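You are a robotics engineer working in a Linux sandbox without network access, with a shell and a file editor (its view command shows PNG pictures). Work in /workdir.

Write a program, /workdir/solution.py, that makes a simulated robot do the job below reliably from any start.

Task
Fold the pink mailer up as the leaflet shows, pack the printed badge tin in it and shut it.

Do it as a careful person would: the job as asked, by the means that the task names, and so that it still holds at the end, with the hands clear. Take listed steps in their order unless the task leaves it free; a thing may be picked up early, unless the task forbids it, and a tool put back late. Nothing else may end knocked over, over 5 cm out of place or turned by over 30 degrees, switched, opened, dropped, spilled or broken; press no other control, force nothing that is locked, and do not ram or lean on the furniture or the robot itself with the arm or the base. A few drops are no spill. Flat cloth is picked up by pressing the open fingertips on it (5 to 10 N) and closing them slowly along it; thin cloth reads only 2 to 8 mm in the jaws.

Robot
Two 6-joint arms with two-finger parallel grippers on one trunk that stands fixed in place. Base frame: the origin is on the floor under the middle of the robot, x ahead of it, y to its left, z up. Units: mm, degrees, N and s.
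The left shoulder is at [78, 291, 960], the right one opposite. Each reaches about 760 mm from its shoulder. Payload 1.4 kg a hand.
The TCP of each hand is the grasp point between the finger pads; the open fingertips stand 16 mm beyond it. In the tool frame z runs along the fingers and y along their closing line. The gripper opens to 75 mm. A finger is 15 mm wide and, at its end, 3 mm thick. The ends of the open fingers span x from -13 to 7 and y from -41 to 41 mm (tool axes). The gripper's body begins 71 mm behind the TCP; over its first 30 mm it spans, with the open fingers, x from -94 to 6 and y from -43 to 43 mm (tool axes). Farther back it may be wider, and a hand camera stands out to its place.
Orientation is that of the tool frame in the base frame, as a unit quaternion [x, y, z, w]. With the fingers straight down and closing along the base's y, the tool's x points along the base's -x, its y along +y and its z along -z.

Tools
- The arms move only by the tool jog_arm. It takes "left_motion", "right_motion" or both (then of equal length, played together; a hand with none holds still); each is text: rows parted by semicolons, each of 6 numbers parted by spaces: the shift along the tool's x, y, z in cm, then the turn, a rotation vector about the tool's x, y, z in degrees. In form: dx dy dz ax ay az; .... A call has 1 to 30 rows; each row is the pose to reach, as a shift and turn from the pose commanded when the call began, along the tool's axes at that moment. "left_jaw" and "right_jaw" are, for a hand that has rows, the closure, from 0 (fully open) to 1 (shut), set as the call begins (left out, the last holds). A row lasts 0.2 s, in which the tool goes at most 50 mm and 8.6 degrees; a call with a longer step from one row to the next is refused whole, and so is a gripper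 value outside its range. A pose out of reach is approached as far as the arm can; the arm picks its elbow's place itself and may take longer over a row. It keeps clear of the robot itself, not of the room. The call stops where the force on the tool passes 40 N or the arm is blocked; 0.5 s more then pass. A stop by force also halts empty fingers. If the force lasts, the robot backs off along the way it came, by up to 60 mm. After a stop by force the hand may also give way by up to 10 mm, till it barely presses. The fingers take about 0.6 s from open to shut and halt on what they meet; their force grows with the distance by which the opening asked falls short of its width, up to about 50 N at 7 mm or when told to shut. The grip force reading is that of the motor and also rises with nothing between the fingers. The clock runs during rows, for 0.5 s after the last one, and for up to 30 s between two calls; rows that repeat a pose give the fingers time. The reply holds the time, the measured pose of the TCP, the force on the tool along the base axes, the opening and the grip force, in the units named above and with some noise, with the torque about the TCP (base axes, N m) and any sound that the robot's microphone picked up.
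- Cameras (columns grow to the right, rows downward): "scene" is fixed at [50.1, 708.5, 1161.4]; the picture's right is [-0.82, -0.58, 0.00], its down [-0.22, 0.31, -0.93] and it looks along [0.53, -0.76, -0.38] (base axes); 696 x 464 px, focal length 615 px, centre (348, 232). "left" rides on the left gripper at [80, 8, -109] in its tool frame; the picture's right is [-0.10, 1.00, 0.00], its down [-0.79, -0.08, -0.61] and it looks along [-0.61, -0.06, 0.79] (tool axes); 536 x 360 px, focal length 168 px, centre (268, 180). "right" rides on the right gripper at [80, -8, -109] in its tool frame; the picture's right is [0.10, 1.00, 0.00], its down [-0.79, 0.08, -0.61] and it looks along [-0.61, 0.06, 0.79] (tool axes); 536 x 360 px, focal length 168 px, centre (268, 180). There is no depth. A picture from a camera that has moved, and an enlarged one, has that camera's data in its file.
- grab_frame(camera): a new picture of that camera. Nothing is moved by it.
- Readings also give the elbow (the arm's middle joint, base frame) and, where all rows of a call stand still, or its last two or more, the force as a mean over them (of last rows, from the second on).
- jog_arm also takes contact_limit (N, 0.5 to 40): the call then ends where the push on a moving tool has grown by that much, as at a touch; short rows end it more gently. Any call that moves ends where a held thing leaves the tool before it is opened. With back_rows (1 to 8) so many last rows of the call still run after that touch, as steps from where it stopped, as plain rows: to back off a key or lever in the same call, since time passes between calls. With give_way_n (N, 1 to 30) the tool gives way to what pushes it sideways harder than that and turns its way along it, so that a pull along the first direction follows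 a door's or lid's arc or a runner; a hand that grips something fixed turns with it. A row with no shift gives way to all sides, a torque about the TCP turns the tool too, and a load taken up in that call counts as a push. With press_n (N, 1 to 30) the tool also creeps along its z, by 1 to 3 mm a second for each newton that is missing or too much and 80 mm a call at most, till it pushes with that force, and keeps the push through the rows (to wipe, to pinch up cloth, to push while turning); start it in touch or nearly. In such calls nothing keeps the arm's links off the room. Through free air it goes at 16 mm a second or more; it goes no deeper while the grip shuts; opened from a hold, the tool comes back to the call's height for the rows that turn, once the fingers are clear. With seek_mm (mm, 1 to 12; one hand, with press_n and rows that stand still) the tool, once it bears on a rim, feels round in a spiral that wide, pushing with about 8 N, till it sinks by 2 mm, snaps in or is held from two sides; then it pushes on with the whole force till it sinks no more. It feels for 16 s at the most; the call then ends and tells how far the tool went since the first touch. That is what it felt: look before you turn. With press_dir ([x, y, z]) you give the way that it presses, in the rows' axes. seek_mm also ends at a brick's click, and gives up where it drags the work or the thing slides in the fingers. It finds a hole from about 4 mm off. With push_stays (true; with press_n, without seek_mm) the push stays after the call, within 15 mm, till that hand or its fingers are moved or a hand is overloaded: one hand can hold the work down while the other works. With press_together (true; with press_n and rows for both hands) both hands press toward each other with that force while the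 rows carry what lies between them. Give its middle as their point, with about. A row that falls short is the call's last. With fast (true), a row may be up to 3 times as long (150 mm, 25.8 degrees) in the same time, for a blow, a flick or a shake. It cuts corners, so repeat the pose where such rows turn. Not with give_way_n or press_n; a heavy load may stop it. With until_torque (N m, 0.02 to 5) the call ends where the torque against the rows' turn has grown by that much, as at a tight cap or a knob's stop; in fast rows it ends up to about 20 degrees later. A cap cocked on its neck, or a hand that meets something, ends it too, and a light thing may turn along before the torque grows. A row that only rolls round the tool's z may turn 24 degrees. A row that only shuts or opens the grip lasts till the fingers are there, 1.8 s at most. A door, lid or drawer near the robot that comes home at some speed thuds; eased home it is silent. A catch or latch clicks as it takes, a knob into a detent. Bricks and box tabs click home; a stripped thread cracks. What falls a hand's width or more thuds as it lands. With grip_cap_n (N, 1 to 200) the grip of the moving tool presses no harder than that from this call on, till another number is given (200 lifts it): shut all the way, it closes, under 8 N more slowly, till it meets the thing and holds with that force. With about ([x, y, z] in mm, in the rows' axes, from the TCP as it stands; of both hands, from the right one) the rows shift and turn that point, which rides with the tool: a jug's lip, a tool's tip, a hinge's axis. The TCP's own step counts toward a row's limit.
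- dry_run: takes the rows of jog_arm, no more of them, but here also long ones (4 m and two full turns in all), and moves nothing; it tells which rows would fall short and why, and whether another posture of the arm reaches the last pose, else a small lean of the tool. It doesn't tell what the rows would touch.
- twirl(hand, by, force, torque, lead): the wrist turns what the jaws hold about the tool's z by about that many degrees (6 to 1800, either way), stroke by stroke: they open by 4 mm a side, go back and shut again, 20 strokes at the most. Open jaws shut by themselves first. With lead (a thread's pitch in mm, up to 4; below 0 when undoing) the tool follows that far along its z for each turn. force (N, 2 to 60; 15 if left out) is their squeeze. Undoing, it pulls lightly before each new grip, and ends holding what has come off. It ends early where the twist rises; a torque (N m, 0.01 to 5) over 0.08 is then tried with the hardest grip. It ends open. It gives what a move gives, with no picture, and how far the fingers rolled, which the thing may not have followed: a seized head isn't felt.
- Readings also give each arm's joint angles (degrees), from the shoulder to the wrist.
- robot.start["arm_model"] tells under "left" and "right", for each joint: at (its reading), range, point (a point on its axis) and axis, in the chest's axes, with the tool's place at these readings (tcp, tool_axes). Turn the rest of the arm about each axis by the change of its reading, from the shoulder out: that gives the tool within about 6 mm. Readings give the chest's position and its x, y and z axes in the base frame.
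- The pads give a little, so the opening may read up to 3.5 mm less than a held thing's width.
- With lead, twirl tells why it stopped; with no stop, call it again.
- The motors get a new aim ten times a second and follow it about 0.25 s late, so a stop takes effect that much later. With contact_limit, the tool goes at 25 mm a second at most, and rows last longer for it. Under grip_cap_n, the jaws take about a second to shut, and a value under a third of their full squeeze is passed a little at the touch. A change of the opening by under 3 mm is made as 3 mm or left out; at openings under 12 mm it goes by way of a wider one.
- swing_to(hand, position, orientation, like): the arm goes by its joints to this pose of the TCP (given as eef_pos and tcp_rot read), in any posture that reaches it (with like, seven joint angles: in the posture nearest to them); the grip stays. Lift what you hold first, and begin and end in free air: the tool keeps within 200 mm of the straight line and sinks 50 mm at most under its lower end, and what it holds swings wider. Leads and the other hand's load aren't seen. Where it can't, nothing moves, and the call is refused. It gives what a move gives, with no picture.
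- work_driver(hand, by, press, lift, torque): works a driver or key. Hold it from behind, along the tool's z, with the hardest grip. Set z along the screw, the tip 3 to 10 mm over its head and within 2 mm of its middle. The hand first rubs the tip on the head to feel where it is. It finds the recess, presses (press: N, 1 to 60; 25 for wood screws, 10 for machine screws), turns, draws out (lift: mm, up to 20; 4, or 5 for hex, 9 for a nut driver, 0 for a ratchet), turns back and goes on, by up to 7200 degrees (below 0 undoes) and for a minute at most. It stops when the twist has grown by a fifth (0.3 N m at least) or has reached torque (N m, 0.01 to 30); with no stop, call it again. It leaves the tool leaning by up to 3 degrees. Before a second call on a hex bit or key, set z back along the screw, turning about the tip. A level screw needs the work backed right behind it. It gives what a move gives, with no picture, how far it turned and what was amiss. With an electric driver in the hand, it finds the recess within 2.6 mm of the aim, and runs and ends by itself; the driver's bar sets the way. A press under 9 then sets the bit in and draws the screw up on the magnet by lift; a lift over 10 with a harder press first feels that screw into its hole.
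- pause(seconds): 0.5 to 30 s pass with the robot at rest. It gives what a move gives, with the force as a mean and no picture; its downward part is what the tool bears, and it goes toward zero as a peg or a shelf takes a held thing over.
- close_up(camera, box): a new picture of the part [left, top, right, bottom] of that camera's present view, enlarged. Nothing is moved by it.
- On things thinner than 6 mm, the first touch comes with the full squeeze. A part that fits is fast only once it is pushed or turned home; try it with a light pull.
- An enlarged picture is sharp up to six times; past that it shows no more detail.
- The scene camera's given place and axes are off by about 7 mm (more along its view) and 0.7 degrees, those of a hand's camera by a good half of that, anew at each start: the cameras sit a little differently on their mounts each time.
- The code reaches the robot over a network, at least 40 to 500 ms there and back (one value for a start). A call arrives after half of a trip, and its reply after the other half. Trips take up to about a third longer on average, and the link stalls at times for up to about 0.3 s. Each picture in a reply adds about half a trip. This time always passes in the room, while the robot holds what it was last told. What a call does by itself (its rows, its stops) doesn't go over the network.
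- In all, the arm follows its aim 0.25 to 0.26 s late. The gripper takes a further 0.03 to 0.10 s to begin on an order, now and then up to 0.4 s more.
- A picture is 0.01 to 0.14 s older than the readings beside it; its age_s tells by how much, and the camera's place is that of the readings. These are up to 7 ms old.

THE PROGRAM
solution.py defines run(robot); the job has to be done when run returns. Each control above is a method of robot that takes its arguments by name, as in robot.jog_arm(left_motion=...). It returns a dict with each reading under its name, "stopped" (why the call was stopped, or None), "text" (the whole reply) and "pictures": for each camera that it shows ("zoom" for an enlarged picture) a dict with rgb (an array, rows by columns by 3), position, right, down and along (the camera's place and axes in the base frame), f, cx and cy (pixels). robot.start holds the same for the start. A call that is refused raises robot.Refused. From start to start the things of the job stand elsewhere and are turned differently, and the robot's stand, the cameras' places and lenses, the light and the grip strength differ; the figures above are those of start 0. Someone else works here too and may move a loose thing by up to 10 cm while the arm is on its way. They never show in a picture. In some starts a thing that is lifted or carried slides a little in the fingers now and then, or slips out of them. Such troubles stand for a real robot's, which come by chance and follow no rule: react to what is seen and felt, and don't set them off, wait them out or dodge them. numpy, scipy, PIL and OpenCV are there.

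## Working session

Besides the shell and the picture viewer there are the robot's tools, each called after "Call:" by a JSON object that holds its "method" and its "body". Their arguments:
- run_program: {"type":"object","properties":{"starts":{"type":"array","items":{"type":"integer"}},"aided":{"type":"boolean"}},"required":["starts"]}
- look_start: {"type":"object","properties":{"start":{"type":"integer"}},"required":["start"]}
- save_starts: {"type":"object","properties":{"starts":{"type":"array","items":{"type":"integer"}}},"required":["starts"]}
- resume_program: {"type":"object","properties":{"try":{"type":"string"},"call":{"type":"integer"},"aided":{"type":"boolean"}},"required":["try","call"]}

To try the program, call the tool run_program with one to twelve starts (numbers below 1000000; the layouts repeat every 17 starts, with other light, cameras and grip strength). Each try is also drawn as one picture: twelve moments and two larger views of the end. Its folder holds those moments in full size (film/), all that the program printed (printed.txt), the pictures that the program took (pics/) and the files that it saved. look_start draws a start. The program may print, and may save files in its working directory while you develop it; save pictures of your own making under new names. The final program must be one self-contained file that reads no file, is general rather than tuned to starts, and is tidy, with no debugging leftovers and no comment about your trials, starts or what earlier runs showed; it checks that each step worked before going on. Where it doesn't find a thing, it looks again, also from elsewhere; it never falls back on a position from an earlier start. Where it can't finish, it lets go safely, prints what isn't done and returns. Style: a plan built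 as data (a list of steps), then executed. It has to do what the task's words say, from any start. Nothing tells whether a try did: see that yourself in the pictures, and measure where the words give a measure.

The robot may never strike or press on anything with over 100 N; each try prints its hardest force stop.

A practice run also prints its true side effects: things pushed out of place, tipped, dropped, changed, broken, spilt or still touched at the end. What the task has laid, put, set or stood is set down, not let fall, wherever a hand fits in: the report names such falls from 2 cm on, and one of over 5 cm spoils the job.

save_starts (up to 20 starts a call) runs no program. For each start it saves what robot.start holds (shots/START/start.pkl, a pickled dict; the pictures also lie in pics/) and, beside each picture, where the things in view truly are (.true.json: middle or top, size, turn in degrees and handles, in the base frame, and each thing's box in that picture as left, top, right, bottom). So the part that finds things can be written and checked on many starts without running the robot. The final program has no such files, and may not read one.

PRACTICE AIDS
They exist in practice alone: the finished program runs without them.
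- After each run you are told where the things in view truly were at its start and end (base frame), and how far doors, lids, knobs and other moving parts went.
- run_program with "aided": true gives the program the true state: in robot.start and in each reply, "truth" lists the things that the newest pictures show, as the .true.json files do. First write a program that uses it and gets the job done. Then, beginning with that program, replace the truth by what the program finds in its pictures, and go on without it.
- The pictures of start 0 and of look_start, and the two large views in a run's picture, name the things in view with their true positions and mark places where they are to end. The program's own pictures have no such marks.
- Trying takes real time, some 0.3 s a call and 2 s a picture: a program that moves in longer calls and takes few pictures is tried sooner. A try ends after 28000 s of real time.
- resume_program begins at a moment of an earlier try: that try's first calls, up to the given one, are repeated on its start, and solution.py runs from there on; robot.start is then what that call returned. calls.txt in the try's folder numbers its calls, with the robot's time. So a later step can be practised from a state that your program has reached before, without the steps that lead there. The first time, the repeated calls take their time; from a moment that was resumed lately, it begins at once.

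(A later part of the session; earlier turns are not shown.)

```bash
cd /workdir && cat fin/g_job.py fin/h_lay.py fin/i_hold.py
```

```text
# ---------------------------------------------------------------- the robot at work

NO_PUSH = np.zeros(3)
EARLY, LATE = (0, 0.375), (0.625, 1)
# Stances from which a hand's camera sees the mailer: out to its side, y, z, tilt, lean, spin.
LOOKOUTS = [(200, -25, 140, 10, 30, 20), (190, 0, 150, 10, 5, 90), (180, 20, 110, 25, 12, 45), (220, -10, 190, 0, 22, 55)]


class Job(Rig):
    """The robot with what it knows of the table, the tin and the mailer; it moves in the mailer's frame."""

    def __init__(self, robot):
        super().__init__(robot)
        self.place, self.angles, self.unsure = None, dict.fromkeys(CREASES, 0.0), {}
        self.tin = self.stand = self.front_edge = self.right_edge = self.flat_site = self.box_site = None
        self.rounds, self.round_places, self.holds, self.attempt = [], [], {}, 0
        self.tabs_home = dict.fromkeys(HANDS, 0)

    @property
    def frame(self):
        return on_table(self.place)

    @property
    def bench(self):
        """A frame at the mailer that is square to the robot and within reach of both hands."""
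        return on_table((np.clip(self.place[0], 335, 430), np.clip(self.place[1], -280, 280), -90))

    def here(self, hand):
        return inv(self.frame) @ self.arms[hand].aim

    def move(self, hand, *path, gap=None, push=None, mm=20, **options):
        push = None if push is None else np.asarray(push) @ self.frame[:3, :3].T
        self.play({hand: Move([self.frame @ tool for tool in path] or None, gap, push)}, mm, **options)

    def route(self, hand, goal, turning=(0, 1)):
        """A straight way for the fingertips to a pose in the base frame; the hand turns over the given part of it."""
        arm, shares = self.arms[hand], np.arange(1, 8) / 8
        first, last = arm.solve(arm.aim)[0], arm.solve(goal)[0]
        return [at_tip(arm_points(hand, first + (last - first) * ramp(share, turning, (0, 1)))[-1][:3, :3],
                       tip_of(arm.aim) * (1 - share) + tip_of(goal) * share) for share in shares] + [goal, goal]

    def travel(self, hand, tool, gap):
        self.play({hand: Move(self.route(hand, self.frame @ tool, EARLY), gap)}, 40)

    def ease(self, hand, tool):
        """How far a pose in the base frame is from the joints' limits, the robot's trunk and the stand."""
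        hub, camera, heel, tip = points = apply(tool, [WRIST_IN_TOOL, (88, 0, -120), (-85, 0, -80), (0, 0, TIP)])
        trunk = min(hub[0] - ramp(abs(hub[1]), (120, 200), (245, 195)), camera[0] - 180, tip[0] - 190)
        return min(self.arms[hand].solve(tool)[1], trunk / 2, self.stand.clearance(points).min() / 2 - 20)

    def views(self, hands, number):
        """Pictures from the hands' lookouts."""
        goals = {hand: self.bench @ stance(hand, *LOOKOUTS[number]) for hand in hands}
        self.play({hand: Move(self.route(hand, goal, LATE), 0) for hand, goal in goals.items()}, 40)
        return [self.view(self.shoot(hand)) for hand in hands]

    def expect(self, crease, low, likely, high):
        """Notes where a crease may be at the next look."""
        self.unsure[crease] = (low, likely, high)

    def likely_angles(self):
        return {**self.angles, **{crease: likely for crease, (_, likely, _) in self.unsure.items()}}

    def look(self):
        """Finds the mailer's place and creases anew with the free hands; where it isn't seen, from elsewhere too."""
        self.angles, hands = self.likely_angles(), [hand for hand in HANDS if hand not in self.holds]
        views, unsure = self.views(hands, 0), self.unsure
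        for number, (span, enough) in enumerate(((24, 0.8), (48, 0.76), (120, 0.7))):
            views += self.views(hands, number + 1)
            if self.angles["back"] < 10:
                self.place, span = find_blank(views) if number else self.place, 32
            elif number:
                unsure = {**{crease: (a - 30, a, a + 20) for crease, a in self.angles.items()}, **self.unsure}
            place, angles, share = fit_mailer(views, self.place, self.angles, unsure, span)
            if share > enough:
                self.place, self.angles, self.unsure = place, angles, {}
                return
        raise Setback("the mailer is not to be seen as expected")

    def sweep(self, hand, tool_at, start, end, push_at=lambda angle: NO_PUSH, step=5, dwell=0):
        """Follows tool poses and pushes that are given for each angle, and stays so many rows at the end."""
        angles = [*steps(start, end, step)] + [end] * dwell
        self.move(hand, *map(tool_at, angles), push=[*map(push_at, angles)], mm=1.6 * step)

    def lift(self, hand, height, gap=None):
        aim = self.arms[hand].aim
        self.play({hand: Move([aim, shifted(aim, 0, 0, max(0, TABLE + height - tip_of(aim)[2]))], gap, NO_PUSH)}, 12)

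    def let_go(self):
        """Frees both hands from whatever they touch."""
        self.holds = {}
        for hand, arm in self.arms.items():
            for act in (lambda: self.play({hand: Move(push=NO_PUSH)}),
                        lambda: self.play({hand: Move(gap=min(arm.gap + 18, FULL_GAP))}, grip_cap_n=200),
                        lambda: self.play({hand: Move([backed(arm.aim, 40 * (tip_of(arm.aim)[2] < TABLE + 135))])}, 12),
                        lambda: self.lift(hand, 80), lambda: self.anchor(hand)):
                with contextlib.suppress(Setback, self.robot.Refused):
                    act()


# ---------------------------------------------------------------- looking round and laying the work out

BENCHES = [(370, 70, -90), (370, 200, -90), (400, -60, -90), (420, 110, -90)]
SURVEY = [(200, -20, 200, 0, 5, 60), (150, -20, 180, 25, 20, 90), (130, 10, 150, 30, -10, 20),
          (150, 10, 150, 5, 25, 0), (170, -30, 120, 35, -8, 100), (210, 0, 120, -10, 12, 80)]
PIVOT = np.array([0, 47.0, 0])


def calibrate(job, bench):
    """Sights the flat blank from many sides, which tells the errors of both arms; gives the views."""
    shots, views = [], []
    for hand in HANDS:
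        job.anchor(hand)
    for values in SURVEY:
        job.play({hand: Move(job.route(hand, on_table(bench) @ stance(hand, *values)), 0) for hand in HANDS}, 40)
        shots += [job.shoot(hand) for hand in HANDS]
        views += [job.view(shot) for shot in shots[-2:]]
    place = find_blank(views + [job.scene_view()])
    sightings = [seen for seen in map(sight_blank, shots, views, itertools.repeat(place)) if seen]
    if min(sum(seen.shot.hand == hand for seen in sightings) for hand in HANDS) < 3:
        raise Setback("the flat mailer's outline is not clear")
    errors, places, misfit = fit_errors(job.rounds + [sightings], job.round_places + [place])
    if misfit > 2:
        raise Setback("the views of the mailer disagree")
    job.rounds, job.round_places, job.place = job.rounds + [sightings], places, places[-1]
    job.angles = dict.fromkeys(CREASES, 0.0)
    for hand, arm in job.arms.items():
        arm.errors = errors[hand]
        arm.aim = arm.tool
    for shot, view in zip(shots, views):
        view.camera = true_camera(shot, errors[shot.hand])
    return views


def survey(job):
    views = calibrate(job, BENCHES[job.attempt % len(BENCHES)])
    job.stand, job.tin = find_stand(views, job.place), find_tin(views, (420, 0), 450)
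    if job.tin is None:
        raise Setback("the tin is not to be seen")
    job.front_edge = find_table_edge(views, 0, job.place[0] - 30, (-200, 400))
    job.right_edge = find_table_edge(views, 1, job.tin[1] - 55, (job.front_edge + 20, 700))
    job.flat_site, job.box_site = choose_flat_site(job), np.array([max(400, job.front_edge + 115), 40, -90])


def recalibrate(job):
    calibrate(job, (370, np.clip(job.place[1], 0, 80), -90))


def off_stand(job, place):
    """A place of the flat blank, drawn toward the robot as far as the stand demands."""
    room = -apply(inv(job.stand.frame) @ on_table(place), RIM)[:, 0].max()
    return np.asarray(place, float) - X * max(0, 3 - room) / job.stand.frame[0, 0]


def choose_flat_site(job):
    """Where the back wall is to be raised: the floor on the table, and room for both hands."""
    poses = Rehearsal(job, BACK_WALL_STEPS).poses[::2]

    def cost(site):
        return abs(site[1] - 40) / 20 + abs(site[2] + 87) / 3

    x, best = max(345, job.front_edge + 78), (-math.inf, None)
    for site in sorted((off_stand(job, (x, y, yaw)) for y in range(20, 321, 20) for yaw in range(-99, -62, 4)), key=cost):
        if 8 - cost(site) < best[0]:
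            break
        ease = min(8, *(job.ease(hand, on_table(site) @ tool) for hand, tool in poses))
        best = max(best, (ease - cost(site), site), key=lambda option: option[0])
    return best[1]


def drag_course(job):
    """Places of the flat blank on its way to its site, clear of the stand: first as it shifts, then as it turns."""
    first, last = (np.r_[apply(on_table(place), PIVOT)[:2], place[2]] for place in (job.place, job.flat_site))
    middle = np.r_[last[:2], first[2]]
    return [[off_stand(job, place - turn(Z, place[2]) @ PIVOT)
             for place in np.linspace(a, b, int(norm((b - a) / (15, 15, 5))) + 2)[1:]]
            for a, b in ((first, middle), (middle, last))]


def drag(job, spots, course, force=8):
    """Presses a fingertip of one hand or both on spots of the card and takes it over the table through these places."""
    paths = {}
    for hand, spot in spots.items():
        tips = [apply(on_table(place), spot + (BOARD + 3) * Z) for place in [job.place, *course]]
        rots = [turn(Z, -90) @ attitude(hand, tilt, lean, 90) for tilt in (28, 42) for lean in (0, -10, 10, 20)]
        rot = max(rots, key=lambda rot: min(12, *(job.ease(hand, at_tip(rot, tip)) for tip in tips)))
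        paths[hand] = [at_tip(rot, tip) for tip in tips]
    job.play({hand: Move(job.route(hand, shifted(path[0], 0, 0, 40), EARLY), 0) for hand, path in paths.items()}, 40)
    job.play({hand: Move(path[:1] * 3, push=[NO_PUSH, -force * Z]) for hand, path in paths.items()}, 12)
    job.play({hand: Move(path[1:], push=force * (0.45 * unit(np.diff(path, axis=0)[:, :3, 3]) - Z))
              for hand, path in paths.items()}, 10)
    job.place = course[-1]
    job.play({hand: Move([path[-1], path[-1], shifted(path[-1], 0, 0, 40)], push=[-force * Z, NO_PUSH])
              for hand, path in paths.items()}, 14)


def turning_spot(hand, yaw):
    """A spot well on the card, as far to a hand's side of the pivot as can be when the blank is turned so."""
    spots = [PIVOT + radius * turn(Z, -yaw) @ Y * SIDE[hand] for radius in range(130, 60, -5)]
    patch = np.mgrid[-10:11:2, -10:11:2, 0:1].reshape(3, -1).T
    return next(spot for spot in spots if (panel_at(spot + patch) >= 0).all())


def lay_out(job):
    shift, swing = drag_course(job)
    if norm(shift[-1] - job.place) > 45:
        drag(job, {"left" if job.place[1] + shift[-1][1] > 0 else "right": 0.75 * PIVOT}, shift)
    else:
        swing = swing[:math.ceil(len(swing) / math.ceil(len(swing) / 13))]
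        drag(job, {hand: turning_spot(hand, (job.place[2] + swing[-1][2]) / 2) for hand in HANDS}, shift + swing)
    job.look()


def near(place, site):
    return (abs(place - site) < (12, 22, 5)).all()


def laid_out(job):
    return near(job.place, job.flat_site)


# ---------------------------------------------------------------- the tin

def tin_room(job):
    """Gives, for a place of the tin, how far it is from all that the mailer and the hands will pass over."""
    lane = np.mgrid[0:251:10, -120:71:10, 0:1].reshape(3, -1).T
    busy = np.vstack([apply(on_table(place), RIM[RIM_OUTERMOST]) for place in sum(drag_course(job), [])]
                     + [apply(on_table(job.box_site), lane)])
    return lambda tin: (abs(apply(inv(on_table(tin)), busy)[:, :2]) - TIN[:2] / 2).max(1).min()


def tin_grip(job, *places):
    """The easiest grip on the tin, in its own frame, for taking it between places, with its ease."""
    grips = [at_tip(turn(Z, half) @ attitude("right", tilt, lean, 90), (0, 0, 9))
             for half, tilt, lean in itertools.product((0, 180), (-10, 5, 20, 35), (0, -12, 12))]
    eases = [min(job.ease("right", shifted(on_table(place) @ grip, 0, 0, z)) for place in places for z in (0, 60))
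             for grip in grips]
    return max(zip(eases, grips), key=lambda option: min(option[0], 10) + option[0] / 50 - 30 * abs(option[1][2, 1]))


def seek_tin(job):
    views = []
    for y in (0, -120, 120):
        point = (np.clip(job.tin[0] - 60, 340, 430), np.clip(job.tin[1] + y, -380, -150), TABLE + 150)
        job.play({"right": Move(job.route("right", at_tip(turn(Z, y / 4) @ HAND_DOWN, point)), FULL_GAP)}, 40)
        views.append(job.view(job.shoot("right")))
        tin = find_tin(views, job.tin[:2], 140 * len(views))
        if tin is not None:
            job.tin = tin
            return
    raise Setback("the tin is not to be seen")


def take_tin(job, place):
    """Grips the tin so that it can be set down at a place, either way round; gives the tool's pose there."""
    for _ in range(4):
        goals = sorted((np.add(place, half * Z) for half in (0, 180)), key=lambda goal: -cos(goal[2] - job.tin[2]))
        (ease, grip), goal = max(((tin_grip(job, job.tin, goal), goal) for goal in goals), key=lambda o: min(o[0][0], 10))
        if ease < 1:
            raise Setback("the tin is out of reach")
        tool = inv(job.frame) @ on_table(job.tin) @ grip
        job.travel("right", shifted(tool, 0, 0, 60), FULL_GAP)
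        seen = find_tin([job.view(job.shoot("right"))], job.tin[:2], 130)
        if seen is None:
            seek_tin(job)
            continue
        off, job.tin = seen - job.tin, seen
        if norm(off[:2]) < 5 and abs(sin(off[2])) < 0.09:
            job.move("right", tool, mm=12)
            job.move("right", gap=TIN[1] - 5)
            check_tin_held(job)
            return inv(job.frame) @ on_table(goal) @ grip
    raise Setback("the tin doesn't stay where it is seen")


def check_tin_held(job):
    if not -3 < job.arms["right"].gap - TIN[1] < 4:
        raise Setback("the tin is not in the fingers")


def carry_tin(job, *path):
    """Takes the gripped tin along a path and sets it down at its end."""
    arm = job.arms["right"]
    grip = inv(arm.aim) @ on_table(job.tin)
    try:
        for tool in path:
            job.play({"right": Move(job.route("right", job.frame @ tool))})
            check_tin_held(job)
    finally:
        tin = arm.tool @ grip
        job.tin = np.r_[tin[:2, 3], math.degrees(math.atan2(tin[1, 0], tin[0, 0]))]
    job.move("right", push=-2 * Z)
    job.move("right", gap=TIN[1] + 12, push=NO_PUSH)
    job.lift("right", 80)


def park_tin(job):
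    room = tin_room(job)

    def merit(place):
        corners = apply(on_table(place), TIN_RIM[:, :3])
        return min(room(place), job.stand.clearance(corners).min() - 15, corners[:, 1].min() - job.right_edge,
                   corners[:, 0].min() - job.front_edge, 30) - norm(np.subtract(place[:2], (470, -250))) / 20

    if job.attempt:
        seek_tin(job)
    if room(job.tin) < 15:
        x, y, _ = max(itertools.product(range(330, 551, 15), range(-380, -179, 15), [90]), key=merit)
        goal = take_tin(job, (x, y, 90))
        carry_tin(job, shifted(job.here("right"), 0, 0, 14), shifted(goal, 0, 0, 14), goal)
        seek_tin(job)
    if room(job.tin) < 5:
        raise Setback("the tin is still in the way")


# ---------------------------------------------------------------- holding the mailer

class Press(namedtuple("Press", "hand out y gap tilt lean force")):
    """A hold with the fingertips pressed on the card."""

    def tool(self, job):
        return stance(self.hand, self.out, self.y, BOARD, self.tilt, self.lean, 90)

    def take(self, job):
        job.travel(self.hand, shifted(self.tool(job), 0, 0, 80), self.gap)
        job.move(self.hand, shifted(self.tool(job), 0, 0, 3), mm=12)
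        job.move(self.hand, push=-self.force * Z)

    def leave(self, job):
        job.lift(self.hand, 90)


class Clamp(namedtuple("Clamp", "hand force")):
    """A hold with the fingers shut on the front wall."""

    def tool(self, job):
        return astride("front", job.angles, (OUT[self.hand] * 40, -89), attitude(self.hand, 44, 0, 90))

    def take(self, job):
        job.travel(self.hand, shifted(self.tool(job), 0, 0, 55), 28)
        pinch(job, self.hand, self.tool(job))
        job.move(self.hand, push=-self.force * Z)

    def leave(self, job):
        job.move(self.hand, push=NO_PUSH)
        job.move(self.hand, gap=28)
        job.lift(self.hand, 90)


def pinch(job, hand, *path):
    """Goes along a path and shuts the fingers on the card there."""
    job.move(hand, *path, mm=12)
    job.move(hand, gap=0)
    job.move(hand, job.here(hand))


def keep_hold(job, hold):
    """Sees to it that the mailer is held in this way, or not at all."""
    for hand, kept in list(job.holds.items()):
        if hold and kept[:-1] == hold[:-1] and norm((tip_of(job.here(hand)) - tip_of(hold.tool(job)))[:2]) < 9:
            if job.arms[hand].push[2] != -hold.force:
                job.move(hand, push=-hold.force * Z)
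            return
        kept.leave(job)
        del job.holds[hand]
        if not hold or hold.hand != hand:
            job.look()
    if hold:
        job.holds[hold.hand] = hold
        hold.take(job)


class Rehearsal(Job):
    """Goes through steps without the robot, and notes the poses in the mailer's frame that they take."""

    def __init__(self, job, plan):
        super().__init__(job.robot)
        self.place, self.poses = np.array([400, 0, -90]), []
        for step in plan:
            keep_hold(self, step.hold)
            step.act(self, *step.arguments)

    def play(self, moves, mm=20, **options):
        for hand, move in moves.items():
            for self.arms[hand].aim in move.path or []:
                self.poses.append((hand, self.here(hand)))

    def travel(self, hand, tool, gap):
        self.move(hand, tool, tool)

    def look(self):
        self.angles = self.likely_angles()


def slide_box(job):
    drag(job, {hand: OUT[hand] * 132 * X for hand in HANDS}, np.linspace(job.place, job.box_site, 8)[1:])
    job.look()


def at_box_site(job):
    return near(job.place, job.box_site)


def carry_box(job, x, y, yaw):
    """Takes the clamped box to where the other hand reaches its lid best."""
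    (hand, hold), = job.holds.items()
    course = np.linspace(job.place, (max(x, job.front_edge + 85), y, yaw), 5)
    path = [inv(job.frame) @ on_table(place) @ job.here(hand) for place in course]
    job.move(hand, push=NO_PUSH)
    job.move(hand, *(shifted(tool, 0, 0, 4) for tool in path), path[-1], mm=15)
    job.place = course[-1]
    job.move(hand, push=-hold.force * Z)
    job.look()
```

```bash
cd /workdir && cat fin/j_walls.py
```

```text
# ---------------------------------------------------------------- the back and front walls and their ears

def sprung(angle):
    """Where a crease comes to rest after it was folded to an angle."""
    return 0.6 * angle - 7


def peel_ear(job, hand, ear, y):
    """Lifts a flat ear off the table by the friction of one finger pad on its edge."""
    s, force = OUT[hand], 8 + job.attempt
    job.expect(ear, 0, 22, 50)

    def pad(out, z):
        return at_tip(attitude(hand, 10), (s * out, y, z), 40, s * X)

    job.travel(hand, pad(150, 40), 40)
    job.move(hand, pad(150, 6), mm=12)
    job.move(hand, pad(150, 0.8), pad(143, 0.5), pad(142, 0), push=[NO_PUSH, NO_PUSH, (-s * force, 0, -2)], mm=2)
    job.sweep(hand, lambda a: pad(90 + 52 * cos(a), 0.8 + 52 * sin(a)), 0, 65,
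              lambda a: (-s * force * cos(a), 0, -force * sin(a)))
    job.move(hand, push=NO_PUSH)
    job.move(hand, pad(158, 57), mm=8)
    job.look()


def lever_wall(job, hand, wall, top, lean, bent):
    """Raises a flat wall a little, by pinching one of its ears and using that as a crank."""
    s, ear, y = OUT[hand], f"{hand} {wall} ear", math.copysign(79, PANELS[wall].crease[1])
    if job.angles[ear] < 12:
        peel_ear(job, hand, ear, y)
    if job.angles[ear] < 12:
        return
    grip = riding(wall, {}, astride(ear, {ear: bent}, (s * 120, y), turn(Y, s * (90 - bent)) @ attitude(hand, 0, lean)))
    job.expect(wall, 0, sprung(top), top)
    job.expect(ear, 10, bent / 2 + 3, 50)
    job.travel(hand, shifted(backed(grip({}), 45), s * 8, 0, 0), FULL_GAP)
    job.move(hand, shifted(grip({}), s * 8, 0, 2), mm=12)
    job.move(hand, shifted(grip({}), s * 4, 0, 1), grip({}), gap=30)
    job.move(hand, gap=0)
    job.sweep(hand, lambda a: grip({wall: a}), 0, top, step=4, dwell=2)
    job.sweep(hand, lambda a: grip({wall: a}), top, top / 2, step=6)
    job.move(hand, gap=60)
    job.move(hand, shifted(backed(job.here(hand), 50), s * 10, 0, 0), mm=12)
    job.look()


def push_back_wall(job, hand, top, spot_at, tilt_at):
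    """Folds the back wall over with the flank of the shut fingers, which come in from the side under the lid."""
    s, rest = OUT[hand], job.angles["back"]

    def tool_at(angle):
        rot = turn(Z, -s * ramp(angle, (35, 75), (10, 0))) @ attitude(hand, tilt_at(angle))
        return touch(["lid", hand + " wing", "back", "tuck"], {"back": angle}, spot_at(angle) * (s, 1), rot, 110)

    def push_at(angle):
        crease = 3.6 * min(max(angle - rest + 20, 0) * np.clip((angle - rest + 2) / 6, 0, 1), 25 + 0.42 * angle)
        way = turn(X, angle) @ (Z - ramp(angle, (92, 102, 140, 160), (0, 0.75, 0.6, 0.1)) * Y)
        return way * (crease + ramp(angle, (130, 140), (0, 150))) / (spot_at(angle)[1] - 56)

    after = min(sprung(top), 86)
    job.expect("back", rest - 10, after, after + 14)
    first, out = tool_at(rest - 3), 140 - spot_at(rest - 3)[0]
    job.travel(hand, shifted(first, s * (out + 25), 0, 40), 0)
    job.move(hand, shifted(first, s * out, 0, 10), first, mm=12)
    job.sweep(hand, tool_at, rest - 3, top, push_at, step=3, dwell=6)
    job.sweep(hand, tool_at, top, after - 6, step=8)
    job.move(hand, shifted(job.here(hand), s * (155 - spot_at(after - 6)[0]), 0, 10), mm=19)
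    job.look()


def raise_back_wall(job, hand):
    push_back_wall(job, hand, 100, lambda a: np.array([ramp(a, (30, 80), (80, 50)), ramp(a, (30, 80), (163, 170))]),
                   lambda a: 66)


def crease_back_wall(job, hand):
    job.expect(hand + " back ear", -24, -4, 36)
    job.expect(OTHER[hand] + " back ear", -28, -12, 8)
    push_back_wall(job, hand, 166, lambda a: np.array([ramp(a, (55, 100), (55, 25)),
                                                       ramp(a, (50, 85, 98, 130, 150), (180, 168, 162, 113, 104))]),
                   lambda a: ramp(a, (100, 140), (70, 30)))


def push_through(job, hand, tool_at, way_at, start, end):
    """Follows an arc in stages, pushing the harder the more the hand lags; gives the angle that it reached."""
    arm, reached_angle, force = job.arms[hand], start, 2
    angles = steps(start - 10, end + 15, 1)
    tips = np.array([tip_of(job.frame @ tool_at(angle)) for angle in angles])
    for _ in range(int((end - start) / 9.4) + 3):
        goal = min(reached_angle + 15, end)
        job.sweep(hand, tool_at, min(reached_angle + 3, goal), goal, lambda a: force * way_at(a), step=3.5)
        reached_angle, k = angles[norm(tips - tip_of(arm.tool), axis=1).argmin()], abs(angles - goal).argmin()
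        onward = unit(tips[k + 1] - tips[k - 1])
        stiffness = 1000 / ((jacobian(hand, arm.q) @ onward) ** 2 / STIFFNESS).sum()
        force = np.clip(force + stiffness * (tips[k] - tip_of(arm.tool)) @ onward, 0, 15)
        if reached_angle >= end - 2:
            break
    return reached_angle


def push_front_wall(job, hand, top):
    """Folds the front wall over with the flank of the shut fingers, which take it at its raised edge."""
    s, rest = OUT[hand], job.angles["front"]

    def tool_at(angle):
        edge, face = apply(panel_frames({"front": angle})["front"], [(s * 25, -109.3, 0), (s * 25, -99.5, 0)])
        edge, face = edge - (0, 2.5, ramp(edge[2], (8, 25), (4, 11))), face + (0, -2, 3.5)
        return at_tip(attitude(hand, 38, ramp(angle, (30, 90), (10, 0)), 90),
                      edge + (face - edge) * ramp(angle, (85, 105), (0, 1)))

    def way_at(angle):
        return turn(X, -angle) @ (Z + ramp(angle, (20, 70, 130, 160), (1, 0.15, 0.15, 0)) * Y)

    job.expect("front", 0, min(sprung(top), 87), sprung(top) + 14)
    job.travel(hand, shifted(tool_at(rest), 0, -8, 50), 0)
    job.move(hand, shifted(tool_at(rest), 0, -8, 0), tool_at(rest), mm=8)
    top = push_through(job, hand, tool_at, way_at, rest, top)
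    job.sweep(hand, tool_at, top, sprung(top) - 5, step=8)
    job.move(hand, shifted(job.here(hand), 0, -5, 45), mm=19)
    job.look()


def crease_front_wall(job, hand):
    job.expect(hand + " front ear", -28, -8, 12)
    job.expect(OTHER[hand] + " front ear", -28, -14, 8)
    push_front_wall(job, hand, 156)


def flatten_ear(job, hand):
    """Bends a front ear back into line with its wall, which it would else keep from folding over."""
    ear, wall = hand + " front ear", max(job.angles["front"], 62)
    bent, upright = job.angles[ear], {"front": 90}
    grip = riding(ear, upright, astride(ear, upright, (OUT[hand] * 118, -86), attitude(hand, 10, 0, 90)))

    def tool_at(stage):
        return grip({"front": ramp(stage, (0, 6, 12, 20), (wall, 90, 90, 65)),
                     ear: ramp(stage, (0, 12, 16), (bent, -28, 0))})

    job.expect(ear, -15, 0, bent + 10)
    job.expect("front", 30, job.angles["front"], wall + 10)
    first = at_tip(tool_at(0)[:3, :3], tip_of(grip(job.angles)))
    job.travel(hand, backed(first, 40), 45)
    job.move(hand, first, mm=12)
    job.move(hand, tool_at(0), gap=12, mm=3)
    job.move(hand, gap=0)
    job.move(hand, *map(tool_at, range(13)), mm=19)
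    job.move(hand, *map(tool_at, range(12, 21)), mm=19)
    job.move(hand, gap=45)
    job.move(hand, backed(job.here(hand), 50), mm=12)
    job.look()


def fold_ear(job, hand, wall):
    """Pushes an ear right round, so that it springs back to stand square to its wall."""
    s, ear, before, behind = OUT[hand], f"{hand} {wall} ear", job.angles, np.sign(PANELS[wall].crease[1])
    leaning = min(before[wall] - 3, 71)

    def angles_at(angle):
        return {**before, ear: angle, wall: ramp(angle, (90, 168), (before[wall], leaning - 2))}

    def tool_at(angle):
        lean = ramp(angle, (-10, 40), (32, 20)) if wall == "back" else 0
        tool = touch([ear], angles_at(angle), (s * 128, behind * 79),
                     attitude(hand, ramp(angle, (0, 60), (42, 35)), lean, 90), 40)
        return shifted(tool, 0, 0, max(0, 8 - tip_of(tool)[2]))

    job.expect(ear, before[ear] - 10, 91, 104)
    job.expect(wall, 36, leaning, 92)
    first = shifted(tool_at(before[ear]), 0, behind * 12, 0)
    job.travel(hand, shifted(backed(first, 55), s * 20, 0, 0), 0)
    job.move(hand, first, mm=12)
    job.sweep(hand, tool_at, before[ear], 168, lambda a: panel_frames(angles_at(a))[ear][:3, 2] * (0.5 + a / 168), 7, 3)
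    job.sweep(hand, tool_at, 168, 80, step=10)
    job.move(hand, shifted(backed(job.here(hand), 50), s * 20, 0, 0), mm=12)
    job.look()


def square_walls(job, hand):
    """Pushes the front and back walls upright again."""
    s, front, back = OUT[hand], job.angles["front"], job.angles["back"]

    def on_front(angle):
        return touch(["front"], {"front": angle}, (s * 55, -98), attitude(hand, 35, 0, 90), 30)

    def on_back(angle):
        return touch(["lid", hand + " wing"], {"back": angle}, (s * 75, 160), attitude(hand, 66), 70)

    if front < 85:
        job.expect("front", front - 6, 87, 96)
        job.travel(hand, shifted(on_front(front - 12), 0, 0, 50), 0)
        job.move(hand, on_front(front - 12), mm=12)
        job.sweep(hand, on_front, front - 12, 91, lambda a: 1.5 * Y, step=4)
        job.move(hand, on_front(75), shifted(on_front(75), s * 30, 0, 50), push=NO_PUSH, mm=19)
    if back < 85:
        job.expect("back", back - 6, 86, 96)
        job.travel(hand, stance(hand, 170, 0, 110, 45, 0, 45), 0)
        job.move(hand, shifted(on_back(back - 8), s * 80, 0, 10), on_back(back - 8), mm=19)
        job.sweep(hand, on_back, back - 8, 90, lambda a: -0.7 * Y, step=4)
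        job.move(hand, on_back(78), shifted(on_back(78), s * 90, 0, 10), push=NO_PUSH, mm=19)
    job.look()


# ---------------------------------------------------------------- the side walls

def rock(job, hand):
    """Tips the box over a flat side flap by its front wall, so that the flap stays a little raised."""
    s = OUT[hand]
    grip, crease = astride("front", job.angles, (s * 35, -84), attitude(hand, -5, 0, 90)), s * 93.2 * X

    def tool_at(angle):
        return pose(turn(Y, s * angle), crease) @ shifted(grip, *-crease)

    job.expect(hand + " outer", 0, 27, 45)
    job.travel(hand, backed(grip, 60), 40)
    pinch(job, hand, grip)
    job.sweep(hand, tool_at, 0, 55, lambda a: -2 * Z, dwell=2)
    job.sweep(hand, tool_at, 55, 0, step=6)
    job.move(hand, gap=40)
    job.lift(hand, 90)
    job.look()


def roll_side(job, hand):
    """Rolls a side flap up and over the ears, and locks it there."""
    s, before = OUT[hand], job.angles
    outer, top, inner = (f"{hand} {part}" for part in ("outer", "top", "inner"))

    def flap(roll):
        return panel_frames({outer: min(roll, 90), top: np.clip(roll - 90, 0, 90), inner: max(roll - 180, 0)})[inner]

    def tool_at(roll):
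        edge, face = apply(flap(roll), [(s * 204.8, 0, 0), (s * 193, 0, 0)])
        edge, face = edge + (s * 3, 0, -16), face + (s * ramp(roll, (150, 200), (2, 0)), 0, 3)
        return at_tip(attitude(hand, ramp(roll, (40, 110), (20, 0)), ramp(roll, (30, 70), (15, 28))),
                      edge + (face - edge) * ramp(roll, (70, 95), (0, 1)), 62, -s * X)

    def push_at(roll):
        return flap(roll)[:3, :3] @ (Z - s * X * ramp(roll, (20, 70), (0.8, 0.1))) * ramp(roll, (25, 88, 100), (1, 1.5, 3))

    for crease, likely in ((outer, 90), (top, 80), (inner, 99)):
        job.expect(crease, 0, likely, likely + 12)
    start = before[outer] + (before[top] + before[inner]) / 2
    job.travel(hand, shifted(tool_at(start), s * 12, 0, 50), 62)
    job.move(hand, shifted(tool_at(start), s * 12, 0, 0), tool_at(start), mm=10)
    job.sweep(hand, tool_at, start, 245, push_at, step=4.5)
    job.move(hand, *(stance(hand, out, 0, 18, 0, 28, 0) for out in (98, 95, 92, 90)), gap=30, push=NO_PUSH, mm=19)
    push_tabs_home(job, hand)


def push_tabs_home(job, hand):
    """Pinches a rolled side wall flat, then rubs its inner layer down, so that the tabs click into the floor's slots."""
    clicks = job.clicks
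    try:
        job.move(OTHER[hand], push=-6 * Z)
        job.move(hand, gap=0)
        job.move(hand, gap=0, grip_cap_n=6)
        job.move(hand, shifted(job.here(hand), 0, 0, -4), push=-(9 + 3 * job.attempt) * Z, mm=19)
        job.move(hand, push=NO_PUSH)
        job.move(hand, gap=45, grip_cap_n=200)
    finally:
        job.tabs_home[hand] += job.clicks - clicks
    job.move(hand, backed(job.here(hand), 75), mm=19)
    job.look()


def lock_side(job, hand):
    if not job.tabs_home[hand]:
        straddling = stance(hand, 90, 0, 18, 0, 28, 0)
        job.travel(hand, backed(straddling, 75), 55)
        job.move(hand, straddling, mm=12)
        push_tabs_home(job, hand)
    if not job.tabs_home[hand]:
        raise Setback("the tabs don't click home")


def pack_tin(job):
    middle = apply(job.frame, -5 * Y)[:2]
    goal = shifted(take_tin(job, (*middle, job.place[2])), 0, 0, BOARD)
    carry_tin(job, shifted(job.here("right"), 0, 0, 75), shifted(goal, 190, 0, 72), shifted(goal, 0, 0, 70), goal)
    job.travel("right", stance("right", 40, -15, 130, 5, 5, 90), FULL_GAP)
    find_tin([job.view(job.shoot("right"))], middle, 50, BOARD)
    job.look()
```

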